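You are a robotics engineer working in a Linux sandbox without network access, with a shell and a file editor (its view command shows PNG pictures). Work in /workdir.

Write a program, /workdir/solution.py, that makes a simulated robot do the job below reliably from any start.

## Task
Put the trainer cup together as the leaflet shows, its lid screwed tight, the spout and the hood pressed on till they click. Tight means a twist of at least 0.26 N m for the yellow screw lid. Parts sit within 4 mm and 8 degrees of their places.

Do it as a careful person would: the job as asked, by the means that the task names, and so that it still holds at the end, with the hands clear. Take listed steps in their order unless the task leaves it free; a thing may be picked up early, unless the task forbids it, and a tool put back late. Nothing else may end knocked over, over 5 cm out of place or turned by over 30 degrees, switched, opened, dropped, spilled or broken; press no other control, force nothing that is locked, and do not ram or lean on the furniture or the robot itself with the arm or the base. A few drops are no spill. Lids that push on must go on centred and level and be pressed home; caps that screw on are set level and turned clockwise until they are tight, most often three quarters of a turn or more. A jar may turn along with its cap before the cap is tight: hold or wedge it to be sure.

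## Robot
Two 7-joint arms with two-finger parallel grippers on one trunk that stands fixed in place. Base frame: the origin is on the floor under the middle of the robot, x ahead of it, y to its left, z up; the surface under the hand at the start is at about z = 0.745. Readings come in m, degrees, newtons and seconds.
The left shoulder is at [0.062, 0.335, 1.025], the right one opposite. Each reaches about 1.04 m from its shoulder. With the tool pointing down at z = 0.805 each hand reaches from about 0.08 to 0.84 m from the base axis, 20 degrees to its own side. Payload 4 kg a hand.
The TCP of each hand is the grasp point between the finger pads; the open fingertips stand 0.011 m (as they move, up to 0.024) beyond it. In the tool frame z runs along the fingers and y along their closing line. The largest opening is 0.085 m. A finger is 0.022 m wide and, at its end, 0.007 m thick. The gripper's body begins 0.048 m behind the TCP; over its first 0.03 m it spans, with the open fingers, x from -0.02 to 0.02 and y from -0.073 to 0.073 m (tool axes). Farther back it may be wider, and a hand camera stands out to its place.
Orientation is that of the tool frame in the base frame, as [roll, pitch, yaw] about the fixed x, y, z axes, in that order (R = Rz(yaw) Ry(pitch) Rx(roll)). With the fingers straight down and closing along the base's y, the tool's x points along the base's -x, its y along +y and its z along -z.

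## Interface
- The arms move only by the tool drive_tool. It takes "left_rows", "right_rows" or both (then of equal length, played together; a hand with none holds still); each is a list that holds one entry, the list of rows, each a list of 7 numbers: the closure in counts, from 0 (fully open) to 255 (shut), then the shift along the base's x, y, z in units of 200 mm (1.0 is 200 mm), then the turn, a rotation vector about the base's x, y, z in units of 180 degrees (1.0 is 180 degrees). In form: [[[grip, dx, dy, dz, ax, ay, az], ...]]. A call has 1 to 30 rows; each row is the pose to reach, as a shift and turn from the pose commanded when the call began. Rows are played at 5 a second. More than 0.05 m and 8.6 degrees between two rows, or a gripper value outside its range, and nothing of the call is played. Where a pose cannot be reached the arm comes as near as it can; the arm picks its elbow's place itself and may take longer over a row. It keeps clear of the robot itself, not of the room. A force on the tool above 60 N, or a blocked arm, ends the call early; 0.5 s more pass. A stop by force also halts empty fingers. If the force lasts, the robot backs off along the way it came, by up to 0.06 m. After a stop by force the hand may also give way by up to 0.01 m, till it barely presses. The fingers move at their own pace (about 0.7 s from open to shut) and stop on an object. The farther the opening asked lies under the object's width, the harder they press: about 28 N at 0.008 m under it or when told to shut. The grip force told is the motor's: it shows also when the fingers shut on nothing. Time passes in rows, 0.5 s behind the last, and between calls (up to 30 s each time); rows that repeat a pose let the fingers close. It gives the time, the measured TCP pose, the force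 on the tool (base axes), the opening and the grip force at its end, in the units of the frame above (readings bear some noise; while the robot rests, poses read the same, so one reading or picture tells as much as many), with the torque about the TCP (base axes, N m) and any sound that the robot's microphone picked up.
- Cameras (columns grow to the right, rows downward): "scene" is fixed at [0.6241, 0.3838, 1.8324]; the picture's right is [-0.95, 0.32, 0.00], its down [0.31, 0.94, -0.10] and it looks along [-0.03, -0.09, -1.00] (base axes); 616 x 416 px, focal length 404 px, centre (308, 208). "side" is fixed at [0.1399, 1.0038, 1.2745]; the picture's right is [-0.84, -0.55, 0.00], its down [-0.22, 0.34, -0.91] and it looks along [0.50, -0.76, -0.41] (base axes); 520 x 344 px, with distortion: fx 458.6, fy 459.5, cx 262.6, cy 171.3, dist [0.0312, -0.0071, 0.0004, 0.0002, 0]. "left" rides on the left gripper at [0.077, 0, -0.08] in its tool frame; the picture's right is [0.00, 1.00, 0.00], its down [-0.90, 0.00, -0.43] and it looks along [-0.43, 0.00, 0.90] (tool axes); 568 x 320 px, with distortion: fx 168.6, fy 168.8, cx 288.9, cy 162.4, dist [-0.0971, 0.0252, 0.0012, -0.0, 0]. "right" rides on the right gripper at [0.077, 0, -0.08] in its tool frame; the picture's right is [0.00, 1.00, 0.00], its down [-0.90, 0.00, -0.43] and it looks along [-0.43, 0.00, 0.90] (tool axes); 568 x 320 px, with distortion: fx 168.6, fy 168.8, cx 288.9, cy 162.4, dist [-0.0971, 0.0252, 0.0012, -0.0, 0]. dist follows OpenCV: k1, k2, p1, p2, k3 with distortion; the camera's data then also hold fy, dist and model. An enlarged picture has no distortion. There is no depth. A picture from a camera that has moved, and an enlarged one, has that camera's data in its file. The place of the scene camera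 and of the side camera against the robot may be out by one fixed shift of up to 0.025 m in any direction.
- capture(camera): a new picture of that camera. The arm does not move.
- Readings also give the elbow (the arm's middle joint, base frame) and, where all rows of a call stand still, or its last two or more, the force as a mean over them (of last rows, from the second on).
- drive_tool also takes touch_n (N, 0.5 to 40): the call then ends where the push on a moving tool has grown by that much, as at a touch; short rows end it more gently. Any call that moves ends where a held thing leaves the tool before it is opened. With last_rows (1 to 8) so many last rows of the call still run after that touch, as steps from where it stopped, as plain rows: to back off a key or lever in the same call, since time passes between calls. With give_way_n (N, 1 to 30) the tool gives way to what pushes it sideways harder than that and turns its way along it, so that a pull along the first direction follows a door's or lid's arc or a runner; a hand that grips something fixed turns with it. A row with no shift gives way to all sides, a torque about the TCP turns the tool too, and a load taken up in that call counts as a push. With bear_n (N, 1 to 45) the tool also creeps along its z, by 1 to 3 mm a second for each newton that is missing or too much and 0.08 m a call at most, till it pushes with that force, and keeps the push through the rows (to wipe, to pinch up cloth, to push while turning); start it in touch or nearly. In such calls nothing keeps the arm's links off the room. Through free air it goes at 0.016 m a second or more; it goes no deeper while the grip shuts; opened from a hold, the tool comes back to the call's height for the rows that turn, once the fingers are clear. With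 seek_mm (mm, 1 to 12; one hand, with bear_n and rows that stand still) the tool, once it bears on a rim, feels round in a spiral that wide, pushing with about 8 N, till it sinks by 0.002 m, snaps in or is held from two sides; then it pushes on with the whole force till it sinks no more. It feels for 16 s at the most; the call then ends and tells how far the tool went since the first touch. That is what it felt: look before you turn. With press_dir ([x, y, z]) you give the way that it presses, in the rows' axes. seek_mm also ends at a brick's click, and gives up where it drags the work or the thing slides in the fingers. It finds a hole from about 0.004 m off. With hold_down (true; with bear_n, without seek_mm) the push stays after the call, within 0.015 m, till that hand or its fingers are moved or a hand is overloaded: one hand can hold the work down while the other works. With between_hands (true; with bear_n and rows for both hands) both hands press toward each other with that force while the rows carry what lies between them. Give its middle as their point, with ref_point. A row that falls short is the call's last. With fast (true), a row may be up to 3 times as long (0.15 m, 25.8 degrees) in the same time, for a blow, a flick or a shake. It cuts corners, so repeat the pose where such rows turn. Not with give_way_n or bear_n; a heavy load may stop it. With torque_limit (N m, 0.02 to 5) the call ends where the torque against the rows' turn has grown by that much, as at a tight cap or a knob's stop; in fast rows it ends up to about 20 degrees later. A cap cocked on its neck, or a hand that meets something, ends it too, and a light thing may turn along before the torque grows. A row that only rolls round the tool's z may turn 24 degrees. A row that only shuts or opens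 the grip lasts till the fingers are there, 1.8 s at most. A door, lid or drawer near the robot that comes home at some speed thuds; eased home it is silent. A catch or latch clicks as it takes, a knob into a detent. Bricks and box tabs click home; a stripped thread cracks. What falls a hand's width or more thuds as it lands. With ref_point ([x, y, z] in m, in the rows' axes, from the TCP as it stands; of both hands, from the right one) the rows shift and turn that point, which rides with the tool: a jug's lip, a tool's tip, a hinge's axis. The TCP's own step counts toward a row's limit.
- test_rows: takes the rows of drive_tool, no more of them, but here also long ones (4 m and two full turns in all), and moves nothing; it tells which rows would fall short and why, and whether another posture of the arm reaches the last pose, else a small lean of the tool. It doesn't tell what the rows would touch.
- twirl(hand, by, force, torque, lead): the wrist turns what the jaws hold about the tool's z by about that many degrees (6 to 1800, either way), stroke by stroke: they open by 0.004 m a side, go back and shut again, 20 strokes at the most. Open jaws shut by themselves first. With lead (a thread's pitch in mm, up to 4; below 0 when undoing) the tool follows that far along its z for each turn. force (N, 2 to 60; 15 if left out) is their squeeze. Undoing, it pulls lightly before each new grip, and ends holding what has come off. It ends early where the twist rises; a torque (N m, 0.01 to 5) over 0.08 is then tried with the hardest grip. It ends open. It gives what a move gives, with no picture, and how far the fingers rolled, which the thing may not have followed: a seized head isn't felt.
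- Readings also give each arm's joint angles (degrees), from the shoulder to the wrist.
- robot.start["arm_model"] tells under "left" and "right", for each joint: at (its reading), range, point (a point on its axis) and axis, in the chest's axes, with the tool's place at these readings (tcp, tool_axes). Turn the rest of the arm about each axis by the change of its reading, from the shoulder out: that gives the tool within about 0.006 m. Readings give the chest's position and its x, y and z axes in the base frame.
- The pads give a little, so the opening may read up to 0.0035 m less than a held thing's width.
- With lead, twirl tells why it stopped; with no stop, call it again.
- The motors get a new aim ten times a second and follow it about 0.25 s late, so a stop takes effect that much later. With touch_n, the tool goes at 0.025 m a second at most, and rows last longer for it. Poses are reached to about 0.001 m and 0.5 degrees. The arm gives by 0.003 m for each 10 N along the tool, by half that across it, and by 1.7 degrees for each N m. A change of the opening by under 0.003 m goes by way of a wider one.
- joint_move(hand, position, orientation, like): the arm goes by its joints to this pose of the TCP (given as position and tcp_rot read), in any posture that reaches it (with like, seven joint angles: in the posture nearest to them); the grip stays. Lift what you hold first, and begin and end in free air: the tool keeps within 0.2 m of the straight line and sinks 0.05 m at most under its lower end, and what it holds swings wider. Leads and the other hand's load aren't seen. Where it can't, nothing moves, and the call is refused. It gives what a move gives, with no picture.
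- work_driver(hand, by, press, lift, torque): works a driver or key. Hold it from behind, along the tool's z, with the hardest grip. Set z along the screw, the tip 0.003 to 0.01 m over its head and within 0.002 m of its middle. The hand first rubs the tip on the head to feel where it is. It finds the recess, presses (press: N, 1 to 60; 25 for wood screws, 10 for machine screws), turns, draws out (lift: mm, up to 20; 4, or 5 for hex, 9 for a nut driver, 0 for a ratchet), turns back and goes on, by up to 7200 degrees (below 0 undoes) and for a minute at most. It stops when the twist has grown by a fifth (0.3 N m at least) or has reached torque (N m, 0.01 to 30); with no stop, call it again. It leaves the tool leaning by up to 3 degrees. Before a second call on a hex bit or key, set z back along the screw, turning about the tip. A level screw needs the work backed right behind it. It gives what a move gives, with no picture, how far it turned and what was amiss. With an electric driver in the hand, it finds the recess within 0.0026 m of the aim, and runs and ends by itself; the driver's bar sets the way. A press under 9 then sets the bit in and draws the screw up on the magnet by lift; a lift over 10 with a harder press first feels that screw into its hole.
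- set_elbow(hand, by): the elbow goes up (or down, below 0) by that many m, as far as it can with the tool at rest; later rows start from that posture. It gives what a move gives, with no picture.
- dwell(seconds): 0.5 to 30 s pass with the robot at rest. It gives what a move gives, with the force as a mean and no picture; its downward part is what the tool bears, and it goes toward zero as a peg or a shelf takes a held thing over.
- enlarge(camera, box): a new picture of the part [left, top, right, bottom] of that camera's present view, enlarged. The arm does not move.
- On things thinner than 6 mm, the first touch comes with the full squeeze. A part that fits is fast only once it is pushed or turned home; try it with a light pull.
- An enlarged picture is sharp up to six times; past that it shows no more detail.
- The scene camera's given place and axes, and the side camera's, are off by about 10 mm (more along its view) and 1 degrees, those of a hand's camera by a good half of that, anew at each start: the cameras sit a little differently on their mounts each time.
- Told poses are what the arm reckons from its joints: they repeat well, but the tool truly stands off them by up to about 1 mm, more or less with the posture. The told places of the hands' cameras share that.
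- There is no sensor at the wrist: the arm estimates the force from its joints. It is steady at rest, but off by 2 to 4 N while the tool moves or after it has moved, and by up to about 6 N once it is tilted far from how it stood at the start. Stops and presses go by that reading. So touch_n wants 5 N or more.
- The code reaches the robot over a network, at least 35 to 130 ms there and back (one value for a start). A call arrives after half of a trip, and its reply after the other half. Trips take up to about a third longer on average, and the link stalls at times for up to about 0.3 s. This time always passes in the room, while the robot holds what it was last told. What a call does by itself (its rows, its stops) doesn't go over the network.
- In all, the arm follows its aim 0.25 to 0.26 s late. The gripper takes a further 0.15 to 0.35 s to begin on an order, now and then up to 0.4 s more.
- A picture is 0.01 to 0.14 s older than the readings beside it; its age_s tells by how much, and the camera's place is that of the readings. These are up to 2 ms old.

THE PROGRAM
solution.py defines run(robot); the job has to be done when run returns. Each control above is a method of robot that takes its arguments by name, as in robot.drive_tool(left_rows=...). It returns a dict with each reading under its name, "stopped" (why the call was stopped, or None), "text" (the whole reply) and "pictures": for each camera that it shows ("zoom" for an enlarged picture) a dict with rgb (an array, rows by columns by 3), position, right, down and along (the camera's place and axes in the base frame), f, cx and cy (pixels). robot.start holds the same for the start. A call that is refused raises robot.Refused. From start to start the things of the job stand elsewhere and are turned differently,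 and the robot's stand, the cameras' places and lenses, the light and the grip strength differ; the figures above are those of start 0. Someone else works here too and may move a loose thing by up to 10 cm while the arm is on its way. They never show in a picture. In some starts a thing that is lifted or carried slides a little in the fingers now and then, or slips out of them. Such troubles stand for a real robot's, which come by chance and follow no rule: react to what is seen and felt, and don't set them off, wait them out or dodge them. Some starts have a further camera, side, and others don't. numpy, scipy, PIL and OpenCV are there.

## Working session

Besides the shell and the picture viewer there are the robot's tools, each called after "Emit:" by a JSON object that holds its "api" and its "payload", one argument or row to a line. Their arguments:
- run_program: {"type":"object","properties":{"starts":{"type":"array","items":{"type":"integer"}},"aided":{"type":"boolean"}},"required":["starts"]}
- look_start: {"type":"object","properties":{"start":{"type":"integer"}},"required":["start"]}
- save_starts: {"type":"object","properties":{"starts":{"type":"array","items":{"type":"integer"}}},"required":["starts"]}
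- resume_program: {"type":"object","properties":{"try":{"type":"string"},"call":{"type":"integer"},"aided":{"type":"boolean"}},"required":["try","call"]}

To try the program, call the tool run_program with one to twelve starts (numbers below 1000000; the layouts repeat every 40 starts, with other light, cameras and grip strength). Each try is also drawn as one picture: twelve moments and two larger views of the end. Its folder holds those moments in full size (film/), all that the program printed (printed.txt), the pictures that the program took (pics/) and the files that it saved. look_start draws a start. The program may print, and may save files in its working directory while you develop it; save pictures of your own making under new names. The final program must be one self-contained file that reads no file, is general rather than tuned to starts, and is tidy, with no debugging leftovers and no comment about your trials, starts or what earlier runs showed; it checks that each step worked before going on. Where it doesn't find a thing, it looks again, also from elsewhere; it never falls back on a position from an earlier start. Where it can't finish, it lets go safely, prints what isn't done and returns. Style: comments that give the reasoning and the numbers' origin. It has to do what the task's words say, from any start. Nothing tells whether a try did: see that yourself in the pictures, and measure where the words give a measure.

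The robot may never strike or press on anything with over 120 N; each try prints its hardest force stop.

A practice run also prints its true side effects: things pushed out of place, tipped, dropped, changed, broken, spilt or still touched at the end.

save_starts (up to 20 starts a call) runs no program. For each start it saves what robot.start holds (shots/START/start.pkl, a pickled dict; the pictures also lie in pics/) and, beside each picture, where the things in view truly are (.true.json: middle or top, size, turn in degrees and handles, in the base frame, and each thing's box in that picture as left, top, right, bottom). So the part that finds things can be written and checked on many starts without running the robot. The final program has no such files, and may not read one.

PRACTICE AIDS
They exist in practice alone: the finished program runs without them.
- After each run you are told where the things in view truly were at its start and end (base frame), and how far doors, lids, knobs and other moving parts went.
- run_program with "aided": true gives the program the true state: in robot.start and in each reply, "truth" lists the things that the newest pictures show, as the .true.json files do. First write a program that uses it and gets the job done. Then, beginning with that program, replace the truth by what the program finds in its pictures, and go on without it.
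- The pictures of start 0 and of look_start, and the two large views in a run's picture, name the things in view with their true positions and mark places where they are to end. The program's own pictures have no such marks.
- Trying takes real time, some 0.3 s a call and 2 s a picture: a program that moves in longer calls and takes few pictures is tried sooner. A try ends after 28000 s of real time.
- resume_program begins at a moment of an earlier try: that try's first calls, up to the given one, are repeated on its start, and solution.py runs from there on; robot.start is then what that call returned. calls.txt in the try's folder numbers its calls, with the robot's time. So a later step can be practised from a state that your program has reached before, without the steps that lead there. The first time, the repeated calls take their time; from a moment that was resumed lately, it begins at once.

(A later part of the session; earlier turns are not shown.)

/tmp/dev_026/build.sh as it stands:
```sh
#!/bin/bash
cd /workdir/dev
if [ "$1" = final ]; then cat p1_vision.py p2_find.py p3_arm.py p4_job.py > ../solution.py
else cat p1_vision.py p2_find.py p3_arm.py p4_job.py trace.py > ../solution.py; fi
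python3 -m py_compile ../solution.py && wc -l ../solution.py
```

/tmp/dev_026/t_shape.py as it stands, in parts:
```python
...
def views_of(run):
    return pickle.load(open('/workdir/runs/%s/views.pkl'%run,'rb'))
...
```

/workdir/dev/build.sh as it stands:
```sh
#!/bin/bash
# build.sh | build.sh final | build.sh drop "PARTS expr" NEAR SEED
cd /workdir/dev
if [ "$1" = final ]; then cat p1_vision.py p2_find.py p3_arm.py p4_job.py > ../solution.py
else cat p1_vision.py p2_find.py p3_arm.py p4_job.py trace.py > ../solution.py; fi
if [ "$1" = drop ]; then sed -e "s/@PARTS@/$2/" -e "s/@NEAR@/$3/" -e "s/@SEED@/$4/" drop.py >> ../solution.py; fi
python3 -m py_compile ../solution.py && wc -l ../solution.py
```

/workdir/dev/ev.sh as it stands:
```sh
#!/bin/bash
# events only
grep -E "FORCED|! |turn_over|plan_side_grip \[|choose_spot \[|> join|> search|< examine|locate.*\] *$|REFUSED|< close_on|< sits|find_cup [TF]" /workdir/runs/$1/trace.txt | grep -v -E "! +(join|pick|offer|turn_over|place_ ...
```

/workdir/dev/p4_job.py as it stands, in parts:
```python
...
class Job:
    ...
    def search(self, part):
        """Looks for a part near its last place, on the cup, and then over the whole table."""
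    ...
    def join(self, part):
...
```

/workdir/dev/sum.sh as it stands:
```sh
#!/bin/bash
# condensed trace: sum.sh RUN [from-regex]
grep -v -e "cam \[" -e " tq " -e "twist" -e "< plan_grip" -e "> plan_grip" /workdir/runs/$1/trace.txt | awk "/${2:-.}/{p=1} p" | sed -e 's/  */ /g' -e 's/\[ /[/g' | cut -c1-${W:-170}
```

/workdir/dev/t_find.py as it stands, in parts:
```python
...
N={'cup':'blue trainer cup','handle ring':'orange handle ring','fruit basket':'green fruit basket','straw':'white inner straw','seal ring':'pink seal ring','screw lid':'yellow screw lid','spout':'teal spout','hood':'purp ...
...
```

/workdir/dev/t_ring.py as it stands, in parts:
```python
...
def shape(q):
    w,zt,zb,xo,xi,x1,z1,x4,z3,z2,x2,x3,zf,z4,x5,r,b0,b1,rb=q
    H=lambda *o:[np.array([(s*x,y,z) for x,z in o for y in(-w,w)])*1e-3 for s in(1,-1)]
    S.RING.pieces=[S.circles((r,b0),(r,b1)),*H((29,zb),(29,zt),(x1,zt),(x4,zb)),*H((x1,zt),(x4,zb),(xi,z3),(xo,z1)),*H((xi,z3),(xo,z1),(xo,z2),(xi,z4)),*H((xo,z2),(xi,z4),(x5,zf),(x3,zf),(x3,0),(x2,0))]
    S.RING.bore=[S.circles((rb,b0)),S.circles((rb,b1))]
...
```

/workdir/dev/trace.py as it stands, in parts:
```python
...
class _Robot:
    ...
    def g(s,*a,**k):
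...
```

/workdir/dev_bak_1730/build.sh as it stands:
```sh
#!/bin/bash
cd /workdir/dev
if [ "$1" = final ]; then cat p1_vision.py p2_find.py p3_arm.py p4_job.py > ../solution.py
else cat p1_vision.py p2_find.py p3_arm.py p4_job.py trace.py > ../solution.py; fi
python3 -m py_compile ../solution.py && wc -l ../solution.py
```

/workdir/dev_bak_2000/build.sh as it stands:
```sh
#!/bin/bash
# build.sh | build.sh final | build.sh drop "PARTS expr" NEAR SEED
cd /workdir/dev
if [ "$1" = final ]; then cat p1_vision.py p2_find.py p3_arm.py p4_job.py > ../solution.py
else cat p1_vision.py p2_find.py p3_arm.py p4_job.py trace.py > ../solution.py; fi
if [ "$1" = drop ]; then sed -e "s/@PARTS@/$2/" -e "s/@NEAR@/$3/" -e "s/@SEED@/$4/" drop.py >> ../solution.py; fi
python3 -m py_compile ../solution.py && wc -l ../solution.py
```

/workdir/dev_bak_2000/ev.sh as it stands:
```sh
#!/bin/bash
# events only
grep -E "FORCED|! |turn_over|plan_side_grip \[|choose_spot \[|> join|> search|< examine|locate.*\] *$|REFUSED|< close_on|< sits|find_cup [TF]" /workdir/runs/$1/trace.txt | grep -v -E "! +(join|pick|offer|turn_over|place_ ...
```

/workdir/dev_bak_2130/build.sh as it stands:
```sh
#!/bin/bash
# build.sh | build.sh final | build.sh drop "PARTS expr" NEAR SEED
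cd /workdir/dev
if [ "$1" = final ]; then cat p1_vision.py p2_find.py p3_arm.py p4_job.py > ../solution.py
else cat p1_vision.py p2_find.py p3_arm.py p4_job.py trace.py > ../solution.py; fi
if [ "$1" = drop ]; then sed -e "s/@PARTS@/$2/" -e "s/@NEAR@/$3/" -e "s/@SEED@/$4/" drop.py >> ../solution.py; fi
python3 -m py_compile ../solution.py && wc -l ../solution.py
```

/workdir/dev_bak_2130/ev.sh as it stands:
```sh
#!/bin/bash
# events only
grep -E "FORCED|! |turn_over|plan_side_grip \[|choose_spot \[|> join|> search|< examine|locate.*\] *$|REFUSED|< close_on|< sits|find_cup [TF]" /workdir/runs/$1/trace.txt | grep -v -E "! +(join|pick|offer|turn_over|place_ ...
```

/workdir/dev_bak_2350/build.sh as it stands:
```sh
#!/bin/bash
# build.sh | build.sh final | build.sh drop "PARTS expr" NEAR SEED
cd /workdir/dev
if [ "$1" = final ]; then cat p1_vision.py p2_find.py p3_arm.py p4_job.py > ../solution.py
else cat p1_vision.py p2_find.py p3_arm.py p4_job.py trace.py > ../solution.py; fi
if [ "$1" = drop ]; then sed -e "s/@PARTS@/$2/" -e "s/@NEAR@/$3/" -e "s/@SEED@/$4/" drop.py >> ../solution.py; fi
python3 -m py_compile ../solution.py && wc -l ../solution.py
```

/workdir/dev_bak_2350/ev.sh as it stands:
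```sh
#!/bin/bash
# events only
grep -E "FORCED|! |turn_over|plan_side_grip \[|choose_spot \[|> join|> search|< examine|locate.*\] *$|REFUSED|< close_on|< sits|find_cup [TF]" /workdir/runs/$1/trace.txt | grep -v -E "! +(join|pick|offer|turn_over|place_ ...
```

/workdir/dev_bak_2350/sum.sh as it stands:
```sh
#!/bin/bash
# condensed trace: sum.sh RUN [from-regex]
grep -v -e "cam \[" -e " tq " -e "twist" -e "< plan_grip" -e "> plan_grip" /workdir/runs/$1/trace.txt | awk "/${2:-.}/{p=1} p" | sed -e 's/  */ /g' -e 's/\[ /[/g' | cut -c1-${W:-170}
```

```bash
cd /workdir; for r in 136 137 138; do echo "== $r"; grep -E "adjust|REFUSED" runs/043_start$r/trace.txt | cut -c1-100; done; W=150 dev/ev.sh 043_start138 | awk '/FORCED DROP screw/{p=1} p' | head -50
```

```text
== 136
  75.0 #34     > adjust cup 65.0 -150
  86.6 #40     > adjust cup 65.0 -150
  98.1 #45     > adjust cup np.float64(-41.677847051052794) np.float64(63.35569410210559)
 348.1 #208    > adjust cup 0
== 137
  78.4 #35     > adjust cup np.float64(-47.36684019337763) np.float64(74.73368038675525)
== 138
 117.1 #64     > adjust cup 65.0 -150
 128.7 #70     > adjust cup np.float64(-23.6252) np.float64(27.250400000000003)
 359.0 #213 FORCED DROP screw lid [335.9 209.2 939.2]
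 376.6 #222 < find_cup True
 376.6 #222 > join screw lid
 376.6 #222 > search screw lid
 382.9 #228 locate screw lid 0.74 [673. 155.9 790.2] lean 164 err[-11.1 1.3 -1. ] tilt 163.9/158 [0.678, 0.154, 0.77]
 396.5 #236 locate screw lid 0.24 [663.3 157.2 792.4] lean 159 err[-13. 3. 3.9] tilt 159.3/160 [0.684, 0.154, 0.768]
 396.5 #236 locate screw lid 0.00 [663.3 157.2 792.4] lean 159 err[-13. 3. 3.9] tilt 159.3/160 [0.684, 0.154, 0.768]
 410.7 #244 locate screw lid 0.00 [663.3 157.2 792.4] lean 159 err[2. 2. 2.9] tilt 159.3/160 [0.669, 0.155, 0.769]
 431.7 #259 locate screw lid 0.53 [668.6 156.7 751.2] lean 9 err[21. 0.5 2.9] tilt 9.1/165 [0.651, 0.157, 0.77]
 447.3 #267 locate screw lid 0.48 [665.9 155.8 789.8] lean 178 err[-6. 0.9 0.8] tilt 177.8/163 [0.671, 0.155, 0.767]
 447.3 #267 locate screw lid 0.25 [646. 154.9 776.2] lean 94 err[-3.1 -1.8 7.8] tilt 93.5/163 [0.671, 0.155, 0.767]
 461.0 #275 locate screw lid 0.47 [662.9 156.6 791. ] lean 170 err[-13.1 2.4 3.4] tilt 169.5/179 [0.68, 0.154, 0.766]
 475.5 #287 locate screw lid 0.42 [673.9 157.1 756.8] lean 16 err[-21.1 0.8 7. ] tilt 15.9/166 [0.69, 0.153, 0.771]
 492.7 #295 locate screw lid 0.48 [678.9 155.9 757.6] lean 17 err[21.1 -1.5 10.6] tilt 17.0/166 [0.664, 0.156, 0.768]
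 492.7 #295 locate screw lid 0.00 [678.9 155.9 757.6] lean 17 err[21.1 -1.5 10.6] tilt 17.0/166 [0.664, 0.156, 0.768]
 492.7 #295 ! search Trouble('the screw lid is nowhere to be seen')
 492.7 #295 ! stand_up Trouble('the screw lid is nowhere to be seen')
 500.7 #302 < find_cup True
 500.7 #302 > join screw lid
 500.7 #302 > search screw lid
 507.3 #308 locate screw lid 0.98 [693.2 151.8 751.3] lean 4 err[10.4 -0.5 2.2] tilt 4.5/167 [0.683, 0.154, 0.771]
 520.6 #316 locate screw lid 0.26 [697.9 150.9 757.5] lean 17 err[-14.4 -0. 9.5] tilt 16.8/159 [0.706, 0.152, 0.769]
 520.6 #316 locate screw lid 0.00 [697.9 150.9 757.5] lean 17 err[-14.4 -0. 9.5] tilt 16.8/159 [0.706, 0.152, 0.769]
 534.9 #324 locate screw lid 0.00 [697.9 150.9 757.5] lean 17 err[-8.4 -6. 9.5] tilt 16.8/163 [0.7, 0.158, 0.769]
 556.3 #339 locate screw lid 0.55 [702.8 159.8 790.2] lean 168 err[3.6 -3.9 1.7] tilt 167.8/169 [0.699, 0.159, 0.767]
 572.4 #347 locate screw lid 0.28 [693.6 163.8 790.5] lean 164 err[5.6 -2.4 1.4] tilt 164.2/168 [0.693, 0.163, 0.768]
 572.4 #347 locate screw lid 0.19 [693.2 175.5 774.3] lean 87 err[9.7 -7.3 7.2] tilt 87.5/168 [0.693, 0.163, 0.768]
 586.0 #355 locate screw lid 0.28 [704.4 155.2 793.7] lean 169 err[-0.7 2.6 4.1] tilt 169.4/170 [0.709, 0.152, 0.768]
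 600.8 #367 locate screw lid 0.55 [705.7 154.8 754.5] lean 12 err[14. -8.3 6. ] tilt 12.4/159 [0.696, 0.161, 0.77]
 618.1 #375 locate screw lid 0.46 [688.6 167.1 753.4] lean 9 err[10.4 -6.7 6.1] tilt 8.6/161 [0.681, 0.172, 0.769]
 618.1 #375 locate screw lid 0.00 [688.6 167.1 753.4] lean 9 err[10.4 -6.7 6.1] tilt 8.6/161 [0.681, 0.172, 0.769]
 618.1 #375 ! search Trouble('the screw lid is nowhere to be seen')
 618.1 #375 ! stand_up Trouble('the screw lid is nowhere to be seen')
 626.5 #382 < find_cup True
 626.5 #382 > join screw lid
 626.5 #382 > search screw lid
 633.4 #388 locate screw lid 0.97 [718.1 158.3 777.6] lean 91 err[-6.9 -6. 8.1] tilt 91.3/168 [0.705, 0.155, 0.769]
 646.5 #396 locate screw lid 0.93 [713.6 148.7 790.6] lean 180 err[0.5 0.7 1.6] tilt 179.7/180 [0.713, 0.148, 0.767]
 652.5 #399 < plan_side_grip [-6. -5. 8.] b40 t135
 652.5 #399 > turn_over screw lid [-6. -5. 8.] b40 t135
 671.4 #407 < choose_spot [382. 464. 783.] b-100 t45
 708.9 #417 > search screw lid
 715.1 #423 locate screw lid 0.81 [382. 471.4 774.3] lean 90 err[-1.1 0.8 -0.6] tilt 89.6/90 [0.379, 0.449, 0.775]
 729.3 #431 locate screw lid 0.82 [383. 470.9 775.4] lean 89 err[0.3 0.2 0.6] tilt 89.4/90 [0.379, 0.449, 0.775]
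 736.1 #434 < plan_side_grip [-6. 10. 16.] b-60 t90
 736.1 #434 > turn_over screw lid [-6. 10. 16.] b-60 t90
 753.9 #442 < choose_spot [382. 490. 780.] b-100 t60
 780.5 #452 > search screw lid
 786.6 #458 locate screw lid 0.62 [371.1 472.5 751.1] lean 12 err[-2.5 0.3 5.6] tilt 12.0/0 [0.378, 0.471, 0.767]
 800.7 #466 locate screw lid 0.88 [378.9 470.8 746.6] lean 2 err[-0. -0.2 1.6] tilt 2.5/0 [0.378, 0.471, 0.767]
```

```bash
cd /workdir; dev/build.sh
```

```text
1786 ../solution.py
```

Emit:
{"api": "run_program", "payload": {
  "starts": [139,140,141,142,143,144,145,146,147,148,149,150],
  "aided": true
}}

```text
start 139: the program ran to its end; ended at 509 s after 302 calls; force stops 0; side effects: none; picture: runs/044_start139/film.png
truly, at the start (base frame, m): blue trainer cup middle [0.588, 0.296, 0.799], turned -52.0 degrees; orange handle ring middle [0.583, 0.525, 0.777], turned -63.0 degrees; green fruit basket middle [0.728, 0.497, 0.78], turned 7.0 degrees; white inner straw middle [0.679, 0.43, 0.813], turned 85.0 degrees; pink seal ring middle [0.518, 0.178, 0.751], turned -39.0 degrees; yellow screw lid middle [0.69, 0.213, 0.767], turned 23.0 degrees; teal spout middle [0.737, 0.309, 0.763], turned 133.0 degrees; purple hood middle [0.738, 0.039, 0.772], turned -22.0 degrees; cream tray middle [0.638, 0.479, 0.764], turned -95.0 degrees
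truly, at the end (base frame, m): blue trainer cup middle [0.381, 0.207, 0.799], turned -5.0 degrees; orange handle ring middle [0.381, 0.207, 0.809], turned -5.0 degrees; green fruit basket middle [0.381, 0.208, 0.83], turned -17.0 degrees; white inner straw middle [0.381, 0.206, 0.817], turned 67.0 degrees; pink seal ring middle [0.381, 0.207, 0.862], turned -26.0 degrees; yellow screw lid middle [0.381, 0.207, 0.862], turned -162.0 degrees; teal spout middle [0.381, 0.207, 0.89], turned 135.0 degrees; purple hood middle [0.381, 0.207, 0.895], turned 6.0 degrees; cream tray middle [0.638, 0.479, 0.764], turned -95.0 degrees
While putting on the fruit basket: the left hand was stopped in row 27 (left hand): the held thing left the tool; the commanded pose is now the measured one.
The trainer cup is together.
real 1156 cpu 27

start 140: the program ran to its end; ended at 513 s after 327 calls; force stops 0; side effects: none; picture: runs/044_start140/film.png
truly, at the start (base frame, m): blue trainer cup middle [0.619, 0.345, 0.799], turned 91.0 degrees; orange handle ring middle [0.474, 0.475, 0.773], turned -10.0 degrees; green fruit basket middle [0.645, 0.661, 0.78], turned 111.0 degrees; white inner straw middle [0.596, 0.571, 0.813], turned 72.0 degrees; pink seal ring middle [0.59, 0.108, 0.755], turned 152.0 degrees; yellow screw lid middle [0.499, 0.388, 0.767], turned 89.0 degrees; teal spout middle [0.519, 0.15, 0.767], turned -174.0 degrees; purple hood middle [0.592, 0.027, 0.768], turned 111.0 degrees; white tray middle [0.611, 0.165, 0.751], turned -90.0 degrees; cream tray middle [0.567, 0.627, 0.764], turned -108.0 degrees
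truly, at the end (base frame, m): blue trainer cup middle [0.339, 0.209, 0.799], turned -14.0 degrees; orange handle ring middle [0.34, 0.209, 0.809], turned -13.0 degrees; green fruit basket middle [0.339, 0.209, 0.83], turned 66.0 degrees; white inner straw middle [0.339, 0.21, 0.817], turned 56.0 degrees; pink seal ring middle [0.34, 0.21, 0.862], turned -160.0 degrees; yellow screw lid middle [0.339, 0.209, 0.862], turned -123.0 degrees; teal spout middle [0.339, 0.209, 0.89], turned -155.0 degrees; purple hood middle [0.339, 0.209, 0.895], turned 143.0 degrees; cream tray middle [0.567, 0.627, 0.764], turned -108.0 degrees; white tray middle [0.611, 0.165, 0.751], turned -90.0 degrees; trainer cup leaflet middle [0.835, 0.358, 0.878], turned -90.0 degrees
While putting on the straw: the left hand was stopped in row 24 (left hand): the held thing left the tool; the commanded pose is now the measured one.
The trainer cup is together.
real 1191 cpu 38

start 141: the program ran to its end; ended at 808 s after 480 calls; force stops 0; side effects: none; picture: runs/044_start141/film.png
truly, at the start (base frame, m): blue trainer cup middle [0.741, 0.236, 0.799], turned 125.0 degrees; orange handle ring middle [0.785, 0.582, 0.773], turned 95.0 degrees; green fruit basket middle [0.568, 0.339, 0.777], turned -32.0 degrees; white inner straw middle [0.706, 0.45, 0.813], turned 90.0 degrees; pink seal ring middle [0.641, 0.208, 0.751], turned 90.0 degrees; yellow screw lid middle [0.595, 0.063, 0.771], turned 103.0 degrees; teal spout middle [0.47, -0.016, 0.763], turned 0.0 degrees; purple hood middle [0.73, 0.123, 0.772], turned 15.0 degrees; cream tray middle [0.661, 0.495, 0.764], turned -90.0 degrees
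truly, at the end (base frame, m): blue trainer cup middle [0.365, 0.211, 0.799], turned -15.0 degrees; orange handle ring middle [0.366, 0.21, 0.809], turned 165.0 degrees; green fruit basket middle [0.365, 0.211, 0.83], turned -48.0 degrees; white inner straw middle [0.365, 0.211, 0.817], turned 64.0 degrees; pink seal ring middle [0.365, 0.211, 0.862], turned 131.0 degrees; yellow screw lid middle [0.365, 0.211, 0.862], turned -79.0 degrees; teal spout middle [0.365, 0.211, 0.89], turned 22.0 degrees; purple hood middle [0.365, 0.211, 0.895], turned 32.0 degrees; cream tray middle [0.661, 0.495, 0.764], turned -90.0 degrees
While putting on the handle ring: the left hand was stopped in row 4 (left hand): the held thing left the tool; the commanded pose is now the measured one.
The trainer cup is together.
real 1490 cpu 56

start 142: the program ran to its end; ended at 447 s after 284 calls; force stops 0; side effects: none; picture: runs/044_start142/film.png
truly, at the start (base frame, m): blue trainer cup middle [0.692, 0.269, 0.799], turned -99.0 degrees; orange handle ring middle [0.584, 0.528, 0.775], turned 76.0 degrees; green fruit basket middle [0.559, 0.248, 0.777], turned 76.0 degrees; white inner straw middle [0.712, 0.409, 0.813], turned 93.0 degrees; pink seal ring middle [0.527, 0.142, 0.751], turned 105.0 degrees; yellow screw lid middle [0.682, -0.055, 0.771], turned -111.0 degrees; teal spout middle [0.766, 0.193, 0.763], turned -178.0 degrees; purple hood middle [0.697, 0.164, 0.768], turned 136.0 degrees; white tray middle [0.66, -0.004, 0.751], turned -91.0 degrees
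truly, at the end (base frame, m): blue trainer cup middle [0.386, 0.211, 0.799], turned -1.0 degrees; orange handle ring middle [0.385, 0.211, 0.809], turned -2.0 degrees; green fruit basket middle [0.385, 0.21, 0.83], turned 85.0 degrees; white inner straw middle [0.385, 0.21, 0.817], turned 86.0 degrees; pink seal ring middle [0.386, 0.21, 0.862], turned 125.0 degrees; yellow screw lid middle [0.386, 0.211, 0.862], turned 87.0 degrees; teal spout middle [0.386, 0.211, 0.89], turned -166.0 degrees; purple hood middle [0.386, 0.211, 0.895], turned 151.0 degrees; cream tray middle [0.665, 0.451, 0.764], turned -87.0 degrees
The trainer cup is together.
real 1062 cpu 25

start 143: the program ran to its end; ended at 513 s after 291 calls; force stops 0; side effects: none; picture: runs/044_start143/film.png
truly, at the start (base frame, m): blue trainer cup middle [0.57, 0.237, 0.799], turned -77.0 degrees; orange handle ring middle [0.522, 0.402, 0.775], turned -85.0 degrees; green fruit basket middle [0.509, 0.54, 0.78], turned -36.0 degrees; white inner straw middle [0.611, 0.451, 0.813], turned 92.0 degrees; pink seal ring middle [0.425, 0.148, 0.751], turned -112.0 degrees; yellow screw lid middle [0.473, 0.239, 0.767], turned -129.0 degrees; teal spout middle [0.42, -0.003, 0.763], turned 9.0 degrees; purple hood middle [0.592, -0.066, 0.768], turned 53.0 degrees; white tray middle [0.561, 0.065, 0.751], turned -90.0 degrees; cream tray middle [0.565, 0.495, 0.764], turned -88.0 degrees
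truly, at the end (base frame, m): blue trainer cup middle [0.282, 0.211, 0.799], turned -2.0 degrees; orange handle ring middle [0.282, 0.21, 0.809], turned -2.0 degrees; green fruit basket middle [0.282, 0.212, 0.83], turned -60.0 degrees; white inner straw middle [0.282, 0.212, 0.817], turned 80.0 degrees; pink seal ring middle [0.283, 0.212, 0.862], turned -92.0 degrees; yellow screw lid middle [0.282, 0.211, 0.862], turned 51.0 degrees; teal spout middle [0.282, 0.211, 0.89], turned 53.0 degrees; purple hood middle [0.282, 0.211, 0.895], turned 90.0 degrees; cream tray middle [0.565, 0.495, 0.764], turned -88.0 degrees; trainer cup leaflet middle [0.795, 0.247, 0.878], turned -90.0 degrees
The trainer cup is together.
real 1141 cpu 23

start 144: the program ran to its end; ended at 457 s after 283 calls; force stops 0; side effects: none; picture: runs/044_start144/film.png
truly, at the start (base frame, m): blue trainer cup middle [0.581, 0.416, 0.799], turned 179.0 degrees; orange handle ring middle [0.452, 0.579, 0.775], turned 142.0 degrees; green fruit basket middle [0.519, 0.266, 0.777], turned 34.0 degrees; white inner straw middle [0.604, 0.53, 0.813], turned 95.0 degrees; pink seal ring middle [0.528, 0.081, 0.755], turned -4.0 degrees; yellow screw lid middle [0.45, 0.401, 0.767], turned -59.0 degrees; teal spout middle [0.445, 0.3, 0.763], turned -51.0 degrees; purple hood middle [0.516, -0.023, 0.768], turned -96.0 degrees; white tray middle [0.561, 0.115, 0.751], turned -90.0 degrees; cream tray middle [0.556, 0.572, 0.764], turned -85.0 degrees
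truly, at the end (base frame, m): blue trainer cup middle [0.288, 0.211, 0.799], turned -11.0 degrees; orange handle ring middle [0.287, 0.211, 0.809], turned 169.0 degrees; green fruit basket middle [0.287, 0.211, 0.83], turned 32.0 degrees; white inner straw middle [0.287, 0.21, 0.817], turned 64.0 degrees; pink seal ring middle [0.288, 0.211, 0.862], turned 12.0 degrees; yellow screw lid middle [0.288, 0.211, 0.862], turned 83.0 degrees; teal spout middle [0.288, 0.211, 0.89], turned -46.0 degrees; purple hood middle [0.288, 0.211, 0.895], turned -57.0 degrees; cream tray middle [0.556, 0.572, 0.764], turned -85.0 degrees; trainer cup leaflet middle [0.797, 0.332, 0.878], turned -89.0 degrees; white tray middle [0.561, 0.115, 0.751], turned -90.0 degrees
The trainer cup is together.
real 1094 cpu 22

start 145: the program ran to its end; ended at 444 s after 265 calls; force stops 0; side effects: none; picture: runs/044_start145/film.png
truly, at the start (base frame, m): blue trainer cup middle [0.672, 0.261, 0.799], turned 71.0 degrees; orange handle ring middle [0.537, 0.256, 0.773], turned -78.0 degrees; green fruit basket middle [0.572, 0.476, 0.78], turned 166.0 degrees; white inner straw middle [0.69, 0.4, 0.813], turned 87.0 degrees; pink seal ring middle [0.757, -0.128, 0.751], turned -30.0 degrees; yellow screw lid middle [0.629, 0.063, 0.771], turned 107.0 degrees; teal spout middle [0.586, -0.047, 0.767], turned 90.0 degrees; purple hood middle [0.644, -0.112, 0.768], turned -42.0 degrees; cream tray middle [0.647, 0.447, 0.764], turned -93.0 degrees
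truly, at the end (base frame, m): blue trainer cup middle [0.39, 0.211, 0.799], turned -4.0 degrees; orange handle ring middle [0.39, 0.211, 0.809], turned -4.0 degrees; green fruit basket middle [0.391, 0.211, 0.83], turned 146.0 degrees; white inner straw middle [0.39, 0.211, 0.817], turned 76.0 degrees; pink seal ring middle [0.39, 0.21, 0.862], turned 31.0 degrees; yellow screw lid middle [0.39, 0.211, 0.862], turned -63.0 degrees; teal spout middle [0.39, 0.211, 0.89], turned 125.0 degrees; purple hood middle [0.39, 0.211, 0.895], turned -4.0 degrees; cream tray middle [0.647, 0.447, 0.764], turned -93.0 degrees
The trainer cup is together.
real 1013 cpu 26

start 146: the program ran to its end; ended at 516 s after 294 calls; force stops 0; side effects: none; picture: runs/044_start146/film.png
truly, at the start (base frame, m): blue trainer cup middle [0.54, 0.208, 0.799], turned -44.0 degrees; orange handle ring middle [0.493, 0.469, 0.775], turned -18.0 degrees; green fruit basket middle [0.608, 0.299, 0.777], turned -82.0 degrees; white inner straw middle [0.632, 0.402, 0.813], turned 90.0 degrees; pink seal ring middle [0.529, 0.081, 0.755], turned 110.0 degrees; yellow screw lid middle [0.466, -0.035, 0.767], turned -165.0 degrees; teal spout middle [0.462, 0.04, 0.763], turned 42.0 degrees; purple hood middle [0.645, 0.052, 0.772], turned -61.0 degrees; cream tray middle [0.587, 0.447, 0.764], turned -90.0 degrees; white tray middle [0.611, 0.015, 0.751], turned -90.0 degrees
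truly, at the end (base frame, m): blue trainer cup middle [0.327, 0.213, 0.799], turned -13.0 degrees; orange handle ring middle [0.327, 0.212, 0.809], turned -12.0 degrees; green fruit basket middle [0.327, 0.212, 0.83], turned -93.0 degrees; white inner straw middle [0.326, 0.212, 0.817], turned 69.0 degrees; pink seal ring middle [0.328, 0.212, 0.862], turned 62.0 degrees; yellow screw lid middle [0.327, 0.213, 0.862], turned 30.0 degrees; teal spout middle [0.327, 0.213, 0.89], turned 77.0 degrees; purple hood middle [0.327, 0.213, 0.895], turned -34.0 degrees; cream tray middle [0.587, 0.447, 0.764], turned -90.0 degrees
The trainer cup is together.
real 1249 cpu 24

start 147: the program ran to its end; ended at 501 s after 324 calls; force stops 0; side effects: none; picture: runs/044_start147/film.png
truly, at the start (base frame, m): blue trainer cup middle [0.743, 0.259, 0.799], turned 89.0 degrees; orange handle ring middle [0.758, 0.365, 0.773], turned 12.0 degrees; green fruit basket middle [0.558, 0.364, 0.777], turned 157.0 degrees; white inner straw middle [0.733, 0.465, 0.813], turned 85.0 degrees; pink seal ring middle [0.565, 0.018, 0.751], turned -178.0 degrees; yellow screw lid middle [0.618, 0.263, 0.767], turned -143.0 degrees; teal spout middle [0.633, 0.143, 0.767], turned -21.0 degrees; purple hood middle [0.646, 0.076, 0.772], turned -111.0 degrees; cream tray middle [0.693, 0.514, 0.764], turned -95.0 degrees
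truly, at the end (base frame, m): blue trainer cup middle [0.429, 0.202, 0.799], turned -9.0 degrees; orange handle ring middle [0.428, 0.203, 0.809], turned -10.0 degrees; green fruit basket middle [0.428, 0.202, 0.83], turned 143.0 degrees; white inner straw middle [0.428, 0.202, 0.817], turned 63.0 degrees; pink seal ring middle [0.428, 0.202, 0.862], turned 174.0 degrees; yellow screw lid middle [0.429, 0.202, 0.862], turned 23.0 degrees; teal spout middle [0.429, 0.202, 0.89], turned -3.0 degrees; purple hood middle [0.429, 0.202, 0.895], turned -87.0 degrees; cream tray middle [0.693, 0.514, 0.764], turned -95.0 degrees
The trainer cup is together.
real 1213 cpu 29

start 148: the program ran to its end; ended at 440 s after 290 calls; force stops 0; side effects: none; picture: runs/044_start148/film.png
truly, at the start (base frame, m): blue trainer cup middle [0.632, 0.408, 0.799], turned 175.0 degrees; orange handle ring middle [0.455, 0.625, 0.777], turned -91.0 degrees; green fruit basket middle [0.396, 0.472, 0.777], turned -66.0 degrees; white inner straw middle [0.546, 0.534, 0.813], turned 84.0 degrees; pink seal ring middle [0.606, 0.259, 0.751], turned -159.0 degrees; yellow screw lid middle [0.479, 0.14, 0.771], turned 63.0 degrees; teal spout middle [0.504, 0.047, 0.767], turned -37.0 degrees; purple hood middle [0.493, 0.387, 0.768], turned 8.0 degrees; white tray middle [0.556, 0.117, 0.751], turned -89.0 degrees; cream tray middle [0.505, 0.583, 0.764], turned -96.0 degrees
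truly, at the end (base frame, m): blue trainer cup middle [0.283, 0.211, 0.799], turned -13.0 degrees; orange handle ring middle [0.283, 0.211, 0.809], turned 167.0 degrees; green fruit basket middle [0.284, 0.212, 0.83], turned -102.0 degrees; white inner straw middle [0.284, 0.213, 0.817], turned 49.0 degrees; pink seal ring middle [0.284, 0.212, 0.862], turned -111.0 degrees; yellow screw lid middle [0.283, 0.211, 0.862], turned -118.0 degrees; teal spout middle [0.283, 0.211, 0.89], turned -17.0 degrees; purple hood middle [0.283, 0.211, 0.895], turned 1.0 degrees; cream tray middle [0.505, 0.583, 0.764], turned -96.0 degrees; trainer cup leaflet middle [0.799, 0.294, 0.878], turned -90.0 degrees; white tray middle [0.556, 0.117, 0.751], turned -89.0 degrees
The trainer cup is together.
real 1163 cpu 23

start 149: the program ran to its end; ended at 402 s after 263 calls; force stops 0; side effects: none; picture: runs/044_start149/film.png
truly, at the start (base frame, m): blue trainer cup middle [0.62, 0.43, 0.799], turned -15.0 degrees; orange handle ring middle [0.521, 0.572, 0.775], turned 159.0 degrees; green fruit basket middle [0.578, 0.734, 0.777], turned 78.0 degrees; white inner straw middle [0.656, 0.55, 0.813], turned 90.0 degrees; pink seal ring middle [0.649, 0.332, 0.751], turned -51.0 degrees; yellow screw lid middle [0.626, 0.112, 0.771], turned 166.0 degrees; teal spout middle [0.486, 0.202, 0.763], turned -104.0 degrees; purple hood middle [0.499, 0.431, 0.768], turned 14.0 degrees; cream tray middle [0.611, 0.595, 0.764], turned -90.0 degrees; white tray middle [0.611, 0.165, 0.751], turned -90.0 degrees
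truly, at the end (base frame, m): blue trainer cup middle [0.34, 0.212, 0.799], turned -3.0 degrees; orange handle ring middle [0.34, 0.211, 0.809], turned 177.0 degrees; green fruit basket middle [0.34, 0.212, 0.83], turned 38.0 degrees; white inner straw middle [0.34, 0.212, 0.817], turned 66.0 degrees; pink seal ring middle [0.341, 0.213, 0.862], turned -26.0 degrees; yellow screw lid middle [0.34, 0.212, 0.862], turned -7.0 degrees; teal spout middle [0.34, 0.212, 0.89], turned -87.0 degrees; purple hood middle [0.34, 0.212, 0.895], turned 1.0 degrees; cream tray middle [0.611, 0.595, 0.764], turned -90.0 degrees; white tray middle [0.611, 0.165, 0.751], turned -90.0 degrees; trainer cup leaflet middle [0.847, 0.293, 0.878], turned -88.0 degrees
The trainer cup is together.
real 1008 cpu 22

start 150: the program ran to its end; ended at 520 s after 311 calls; force stops 0; side effects: none; picture: runs/044_start150/film.png
truly, at the start (base frame, m): blue trainer cup middle [0.567, 0.324, 0.799], turned -120.0 degrees; orange handle ring middle [0.645, 0.682, 0.775], turned 87.0 degrees; green fruit basket middle [0.517, 0.433, 0.777], turned 145.0 degrees; white inner straw middle [0.654, 0.565, 0.813], turned 90.0 degrees; pink seal ring middle [0.748, 0.192, 0.756], turned -152.0 degrees; yellow screw lid middle [0.607, 0.227, 0.771], turned 7.0 degrees; teal spout middle [0.798, 0.116, 0.763], turned 161.0 degrees; purple hood middle [0.52, 0.102, 0.768], turned 54.0 degrees; cream tray middle [0.609, 0.61, 0.764], turned -90.0 degrees; white tray middle [0.661, 0.165, 0.751], turned -90.0 degrees
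truly, at the end (base frame, m): blue trainer cup middle [0.378, 0.208, 0.799], turned -11.0 degrees; orange handle ring middle [0.379, 0.208, 0.809], turned -11.0 degrees; green fruit basket middle [0.378, 0.208, 0.83], turned 124.0 degrees; white inner straw middle [0.378, 0.208, 0.817], turned 60.0 degrees; pink seal ring middle [0.379, 0.207, 0.862], turned 179.0 degrees; yellow screw lid middle [0.378, 0.208, 0.862], turned -110.0 degrees; teal spout middle [0.378, 0.208, 0.89], turned 177.0 degrees; purple hood middle [0.378, 0.208, 0.895], turned 80.0 degrees; cream tray middle [0.609, 0.61, 0.764], turned -90.0 degrees; white tray middle [0.661, 0.165, 0.751], turned -90.0 degrees
While putting on the screw lid: the left hand was stopped in row 14 (left hand): the held thing left the tool; the commanded pose is now the measured one.
The trainer cup is together.
real 1178 cpu 29
```

```bash
cd /workdir; cat dev/t_lid.py; for r in $(seq 139 150); do python3 dev/t_lid.py 044_start$r 2>&1 | tail -2 | cut -c1-200; done
```

```text
import sys; sys.path.insert(0,'/workdir/dev')
from t_shape import *
for run in sys.argv[1:]:
    last=None
    for f in views_of(run):
        t=f['truth']; l=t.get(N['screw lid']); c=t.get(N['cup']); r=t.get(N['handle ring'])
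        if l and abs(l['centre'][0]-c['centre'][0])<.01 and abs(l['centre'][1]-c['centre'][1])<.01:
            s=(l['yaw'],c['yaw'],(l['yaw']-c['yaw'])%360,r['yaw'],l['centre'][2])
            if s!=last: print(run,f['n'],s)
            last=s
044_start139 184 (34.0, -1.0, 35.0, -1.0, 0.868)
044_start139 251 (-162.0, -5.0, 203.0, -5.0, 0.862)
044_start140 277 (-122.0, -13.0, 251.0, -13.0, 0.862)
044_start140 300 (-123.0, -14.0, 251.0, -13.0, 0.862)
044_start141 345 (129.0, -2.0, 131.0, 179.0, 0.868)
044_start141 424 (-79.0, -15.0, 296.0, 165.0, 0.862)
044_start142 257 (87.0, -1.0, 88.0, -1.0, 0.862)
044_start142 278 (87.0, -1.0, 88.0, -2.0, 0.862)
044_start143 157 (-116.0, -1.0, 245.0, -1.0, 0.868)
044_start143 230 (51.0, -2.0, 53.0, -2.0, 0.862)
044_start144 229 (83.0, -11.0, 94.0, 170.0, 0.862)
044_start144 277 (83.0, -11.0, 94.0, 169.0, 0.862)
044_start145 204 (-62.0, -4.0, 302.0, -4.0, 0.862)
044_start145 231 (-63.0, -4.0, 301.0, -4.0, 0.862)
044_start146 231 (31.0, -12.0, 43.0, -12.0, 0.862)
044_start146 257 (30.0, -13.0, 43.0, -12.0, 0.862)
044_start147 296 (23.0, -10.0, 33.0, -10.0, 0.862)
044_start147 318 (23.0, -9.0, 32.0, -10.0, 0.862)
044_start148 241 (-117.0, -13.0, 256.0, 167.0, 0.862)
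044_start148 263 (-118.0, -13.0, 255.0, 167.0, 0.862)
044_start149 146 (-172.0, 0.0, 188.0, -180.0, 0.868)
044_start149 213 (-7.0, -3.0, 356.0, 177.0, 0.862)
044_start150 279 (-110.0, -10.0, 260.0, -11.0, 0.862)
044_start150 304 (-110.0, -11.0, 261.0, -11.0, 0.862)
```

```bash
cd /workdir && W=140 dev/ev.sh 044_start141 | head -50
```

```text
 41.7 #20 < close_on False
 54.7 #32 < close_on True
 105.1 #55 > join handle ring
 115.8 #63 < close_on True
 150.3 #78 < find_cup True
 150.3 #78 > join handle ring
 150.3 #78 > search handle ring
 157.3 #84 locate handle ring 0.78 [395.9 306.1 752.6] lean 66 err[-0.5 1. 0.1] tilt 65.9/66 yaw -12.1/168.0 [0.391, 0.28, 0.764]
 172.6 #92 locate handle ring 0.85 [396.4 306.2 754.4] lean 66 err[0.1 1.1 1.8] tilt 66.1/66 yaw -12.0/168.0 [0.391, 0.28, 0.764]
 179.9 #95 < plan_side_grip [56. 15. 34.] b-90 t60
 191.0 #104 < close_on True
 191.0 #104 < choose_spot [380. 421. 858.] b-120 t0
 220.7 #114 > search handle ring
 226.8 #120 locate handle ring 0.83 [396. 306.1 753.4] lean 67 err[-0.5 0.9 0.5] tilt 66.7/66 yaw -12.1/168.0 [0.391, 0.28, 0.764]
 242.2 #128 locate handle ring 0.87 [396.6 306.2 754.5] lean 66 err[0.2 1. 1.9] tilt 66.1/66 yaw -12.0/168.0 [0.391, 0.28, 0.764]
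 250.4 #131 < plan_side_grip [56. 15. 34.] b-90 t60
 250.4 #131 > turn_over handle ring [56. 15. 34.] b-90 t60
 266.6 #139 < choose_spot [517. 558. 779.] b-80 t60
 292.4 #149 > search handle ring
 299.0 #155 locate handle ring 0.91 [464.7 533.6 745.5] lean 1 err[-0.6 0.5 0.6] tilt 0.5/0 yaw 8.1/-172.0 [0.465, 0.533, 0.773]
 313.1 #163 locate handle ring 0.94 [465. 533.5 746.2] lean 0 err[-0. 0.5 1.4] tilt 0.1/0 yaw 8.5/-172.0 [0.465, 0.533, 0.773]
 324.3 #169 > search cup
 330.1 #175 locate cup 0.74 [376.6 421.3 745.2] lean 0 err[-1. 1.3 0.2] tilt 0.4/0 yaw 4.0/-98.0 [0.378, 0.42, 0.799]
 343.2 #183 locate cup 0.81 [377.5 421.6 745.3] lean 1 err[-0.1 1.3 0.3] tilt 0.5/0 yaw 5.3/-98.0 [0.378, 0.42, 0.799]
 352.7 #189 > search cup
 358.4 #195 locate cup 0.73 [376.6 421.1 745.3] lean 1 err[-0.9 1.1 0.3] tilt 0.6/0 yaw 2.8/-98.0 [0.378, 0.42, 0.799]
 371.5 #203 locate cup 0.80 [377.8 421.5 745.1] lean 0 err[-0.1 1.3 0.1] tilt 0.3/0 yaw 11.3/-98.0 [0.378, 0.42, 0.799]
 388.0 #214 < close_on True
 459.1 #250 < close_on True
 473.8 #264 < sits np.True_
 473.8 #264 > join fruit basket
 483.6 #272 < close_on True
 498.6 #284 < sits True
 498.6 #284 > join straw
 509.8 #292 < close_on True
 530.1 #305 < sits True
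 530.1 #305 > join seal ring
 542.7 #314 < close_on True
 557.2 #326 < sits True
 557.2 #326 > join screw lid
 568.4 #334 < close_on True
 583.4 #347 < sits True
 711.9 #426 < sits True
 711.9 #426 > join spout
 735.5 #437 < close_on True
 760.9 #452 < sits True
 760.9 #452 > join hood
 774.0 #461 < close_on True
 791.7 #475 < sits True
```

```bash
cd /workdir && cat > dev/t_lid.py <<'E'
"""how far the lid was turned against the cup (aided dev runs); 546 is the asked twist"""
import sys; sys.path.insert(0,'/workdir/dev')
from t_shape import *
import re
for run in sys.argv[1:]:
    first=last=None
    for f in views_of(run):
        t=f['truth']; l=t.get(N['screw lid']); c=t.get(N['cup'])
        if l and c and abs(l['centre'][0]-c['centre'][0])<.01 and abs(l['centre'][1]-c['centre'][1])<.01:
            if .866<l['centre'][2]<.87: first=l['yaw']-c['yaw']
            last=l['yaw']-c['yaw']
    tr=open('/workdir/runs/%s/trace.txt'%run).read()
    tw=[float(x) for x in re.findall(r'< twist (?:np.float64\()?(-?[\d.]+)',tr)]; g=re.findall(r'drive r \d+ .* g(\d\d)',tr)
    print(run,None if first is None else 360+(first-last)%360,'grip',g[:1],'twists',np.round(tw,2).tolist())
E
python3 dev/t_lid.py $(for r in $(seq 139 150); do echo 044_start$r; done) 043_start136 043_start138 | cut -c1-170; W=190 dev/sum.sh 044_start141 "^ *343.2" | head -24
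```

```text
044_start139 552.0 grip ['39'] twists [-0.14, -0.08, -0.13, -0.12, -0.09, 0.1, 0.44, 0.48]
044_start140 552.0 grip ['25'] twists [0.01, 0.01, 0.04, -0.03, 0.09, 0.43, 0.49, 0.36, 0.53, 0.36, 0.37, 0.27]
044_start141 555.0 grip ['38'] twists [0.07, -0.01, -0.03, 0.05, 0.23, 0.52, 0.31, 0.36, 0.55, 0.66]
044_start142 554.0 grip ['41'] twists [-0.1, -0.12, -0.1, -0.07, -0.2, 0.06, 0.23, 0.8]
044_start143 552.0 grip ['40'] twists [0.06, -0.0, 0.05, 0.07, 0.16, 0.25, 0.28, 0.45, 0.7]
044_start144 552.0 grip ['34'] twists [-0.12, -0.09, -0.03, 0.02, 0.07, 0.31, 0.47, 0.38, 0.48, 0.29]
044_start145 551.0 grip ['31'] twists [-0.14, -0.1, -0.18, 0.01, 0.13, 0.36, 0.4]
044_start146 554.0 grip ['40'] twists [0.06, 0.07, -0.03, 0.12, 0.35, 0.43, 0.57, 0.35, 0.74, 0.93]
044_start147 555.0 grip ['28'] twists [0.09, -0.01, 0.13, 0.09, 0.25, 0.43, 0.44, 0.55, 0.2, 0.29, 0.71, 0.66]
044_start148 554.0 grip ['26'] twists [-0.0, -0.02, -0.04, -0.0, 0.04, 0.14, 0.08, 0.41, 0.47, 0.32, 0.38, 0.58]
044_start149 552.0 grip ['32'] twists [0.04, 0.05, 0.12, -0.11, 0.24, 0.32, 0.66, 0.7]
044_start150 550.0 grip ['28'] twists [0.06, -0.0, 0.06, 0.04, 0.13, 0.59, 0.53]
043_start136 554.0 grip ['35'] twists [-0.07, -0.03, -0.08, -0.08, 0.09, 0.13, 0.47, 0.43, 0.43, 0.83]
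043_start138 554.0 grip ['25'] twists [0.05, 0.12, 0.04, -0.01, 0.07, 0.15, 0.44, 0.52, 0.43, 0.37, 0.47, 0.45, 0.61]
 343.2 #182 . drive l 11 [265.4 451.3 973.8] o85.2 g0 F [1.9 1.3 -0.5] q [-14 -10 20 130 -1 53 34] 
 343.2 #183 locate cup 0.81 [377.5 421.6 745.3] lean 1 err[-0.1 1.3 0.3] tilt 0.5/0 yaw 5.3/-98.0 [0.378, 0.42, 0.799]
 343.2 #183 > withdraw
 346.3 #184 . drive l 3 [265.2 451. 993.8] o85.2 g0 F [2.1 0.2 -1.2] q [-14 -12 19 127 0 58 32] 
 347.3 #185 . drive l 2 [265.4 450.5 1040.7] o85.2 g0 F [1.9 4.5 -0.2] q [-14 -15 17 120 0 67 30] 
 349.6 #186 . joint l 0 [480.2 399.5 1039.5] o85.2 g0 F [3.1 -0.3 3.7] q [-9 17 1 88 0 76 0] 
 352.7 #187 . drive l 9 [378. 421.6 948.3] o62.4 g0 F [1.2 1.9 0.4] q [-13 10 4 115 0 55 1] 
 352.7 #188 locate cup 0.78 [376.9 421. 745. ] lean 0 err[-1.1 1.1 0. ] tilt 0.1/0 yaw -0.0/-98.0 
 352.7 #188 locate handle ring 0.98 [465. 533.7 746. ] lean 0 err[0.1 0.7 1.2] tilt 0.2/0 yaw 8.6/-172.0 
 352.7 #188 locate fruit basket 0.87 [567.5 340.1 747.2] lean 0 err[-0.5 1.1 1.7] tilt 0.0/0 
 352.7 #189 FIT 22 cu0.47
 352.7 #189 cup [376.6 421. 741.8] lean 0.6 err[-0.9 0.7 -3.3] tilt 0.6/0 yaw 5.3/-98.0 
 352.7 #189 > stand_up cup
 352.7 #189 > search cup
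 352.7 #189 > park_right
 355.1 #190 . drive l 7 [435.1 434.1 1044.5] o85.2 g0 F [-0.8 2. 2.3] q [-12 6 4 101 0 65 1] 
 358.4 #193 . drive l 13 [392.9 387.1 1044.5] o85.2 g0 F [2.3 1.9 1.3] q [-16 2 1 106 -8 69 64] 
 358.4 #195 locate cup 0.73 [376.6 421.1 745.3] lean 1 err[-0.9 1.1 0.3] tilt 0.6/0 yaw 2.8/-98.0 [0.378, 0.42, 0.799]
 358.4 #195 > examine cup [377.1 421.1 799.3]
 362.5 #196 . drive l 11 [372.7 200.4 974.2] o85.2 g0 F [1.3 1.4 0.9] q [24 4 -2 117 5 51 -29] 
 365.6 #198 . drive l 12 [493. 420.7 974.3] o85.2 g0 F [1.5 1.8 0.4] q [-5 17 11 102 -6 54 18] 
 368.6 #200 . drive l 12 [372.9 640.7 974.8] o85.2 g0 F [0. 2.1 -1.2] q [-36 18 17 100 -14 58 59] 
 371.5 #202 . drive l 11 [266. 450.6 974.1] o85.2 g0 F [-0.3 1.8 0. ] q [-26 -10 9 130 -4 53 37] 
 371.5 #203 locate cup 0.80 [377.8 421.5 745.1] lean 0 err[-0.1 1.3 0.1] tilt 0.3/0 yaw 11.3/-98.0 [0.378, 0.42, 0.799]
```

```bash
cd /workdir && cat > dev/t_margin.py <<'E'
"""lowest shares of each kind of fit, in runs given by prefixes"""
import sys,re,glob,numpy as np
D={}
for pre in sys.argv[1:]:
  for f in sorted(glob.glob('/workdir/runs/%s*/trace.txt'%pre)):
    L=open(f).read().split('\n'); ctx=''
    for i,l in enumerate(L):
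        m=re.search(r'> (sits|offer|close_on|pick|place_cup|bear_angle|screw|turn_over|find_cup|explore)',l)
        if m: ctx=m.group(1)
        m=re.search(r'FIT (\d+) (.*)',l)
        if m and ctx not in('explore','find_cup'):
            sh=[float(x) for x in re.findall(r'[a-z]{2}(\d\.\d\d)',m.group(2))]
            nxt=next((x for x in L[i+1:i+4] if 'cam [' not in x),''); name=(re.search(r'#\d+ +([a-z ]+?) \[',nxt) or [0,'?'])[1]
            if len(sh)==3 or len(sh)==1: D.setdefault((len(sh),name,ctx if len(sh)==3 else 'bear' if ctx=='bear_angle' else 'close'),[]).append((sh,f.split('/')[-2][-3:]+':'+m.group(1)))
for k,v in sorted(D.items()):
    a=np.array([x for x,_ in v])
    if len(a)>3: print(k,len(a),*['| med %.2f low %s'%(np.median(a[:,j]),' '.join('%.2f(%s)'%(a[i,j],v[i][1]) for i in np.argsort(a[:,j])[:3 if k[0]==1 else 2])) for j in range(a.shape[1])])
E
python3 dev/t_margin.py 044 043 | cut -c1-220
```

```text
(1, '?', 'close') 16 | med 0.98 low 0.91(139:6) 0.93(140:6) 0.93(145:6)
(1, 'cup', 'bear') 118 | med 0.96 low 0.80(136:49) 0.82(142:41) 0.82(138:74)
(1, 'cup', 'close') 61 | med 0.86 low 0.02(147:3) 0.04(141:3) 0.04(147:4)
(1, 'fruit basket', 'close') 38 | med 0.97 low 0.89(140:18) 0.92(137:16) 0.92(138:23)
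(1, 'handle ring', 'close') 33 | med 0.92 low 0.77(147:14) 0.80(141:12) 0.83(147:13)
(1, 'hood', 'close') 35 | med 0.96 low 0.00(146:47) 0.80(148:48) 0.81(140:51)
(1, 'screw lid', 'close') 40 | med 0.94 low 0.65(138:66) 0.70(136:37) 0.80(138:69)
(1, 'seal ring', 'close') 32 | med 0.90 low 0.00(143:27) 0.69(140:31) 0.72(146:27)
(1, 'spout', 'close') 28 | med 0.95 low 0.54(142:45) 0.80(142:46) 0.83(150:58)
(1, 'straw', 'close') 32 | med 0.85 low 0.69(140:23) 0.70(138:27) 0.71(138:28)
(3, 'fruit basket', 'offer') 30 | med 0.90 low 0.67(139:21) 0.67(139:22) | med 0.91 low 0.74(140:19) 0.77(139:22) | med 0.95 low 0.74(137:21) 0.79(137:22)
(3, 'fruit basket', 'sits') 15 | med 0.99 low 0.97(147:24) 0.98(141:43) | med 0.99 low 0.96(136:25) 0.97(144:21) | med 0.79 low 0.61(147:24) 0.72(145:20)
(3, 'handle ring', 'bear_angle') 45 | med 0.96 low 0.91(143:15) 0.91(138:18) | med 0.88 low 0.65(148:16) 0.71(147:19) | med 0.95 low 0.78(142:19) 0.84(139:15)
(3, 'hood', 'offer') 28 | med 0.94 low 0.70(148:49) 0.74(136:61) | med 0.83 low 0.69(139:51) 0.72(145:49) | med 0.92 low 0.71(146:51) 0.73(141:72)
(3, 'hood', 'sits') 15 | med 0.74 low 0.69(141:73) 0.69(149:50) | med 0.98 low 0.92(141:73) 0.94(138:103) | med 0.83 low 0.61(146:52) 0.62(141:73)
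(3, 'screw lid', 'bear_angle') 42 | med 0.95 low 0.88(141:61) 0.90(142:40) | med 0.98 low 0.93(138:77) 0.94(146:40) | med 0.89 low 0.62(146:38) 0.66(146:40)
(3, 'screw lid', 'offer') 28 | med 0.96 low 0.71(139:36) 0.86(138:71) | med 0.92 low 0.80(147:38) 0.83(139:37) | med 0.93 low 0.85(150:50) 0.86(143:36)
(3, 'seal ring', 'offer') 30 | med 0.97 low 0.80(148:29) 0.82(145:28) | med 0.94 low 0.85(143:30) 0.86(139:31) | med 0.89 low 0.60(147:32) 0.68(137:32)
(3, 'seal ring', 'sits') 15 | med 1.00 low 0.97(141:53) 0.97(136:35) | med 0.97 low 0.92(143:32) 0.94(139:33) | med 0.79 low 0.63(147:34) 0.65(138:36)
(3, 'spout', 'offer') 28 | med 0.96 low 0.84(146:43) 0.86(142:47) | med 0.93 low 0.71(142:48) 0.72(142:47) | med 0.92 low 0.62(141:66) 0.64(146:43)
(3, 'spout', 'sits') 14 | med 0.90 low 0.86(150:62) 0.86(147:49) | med 0.98 low 0.87(143:47) 0.88(136:55) | med 0.85 low 0.62(146:45) 0.70(141:68)
(3, 'straw', 'offer') 30 | med 0.91 low 0.60(143:23) 0.69(137:26) | med 0.96 low 0.88(140:28) 0.90(147:28) | med 0.92 low 0.71(137:27) 0.82(145:24)
(3, 'straw', 'sits') 15 | med 0.84 low 0.80(141:48) 0.80(144:26) | med 0.80 low 0.64(138:31) 0.71(139:28) | med 0.80 low 0.64(147:29) 0.65(137:28)
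```

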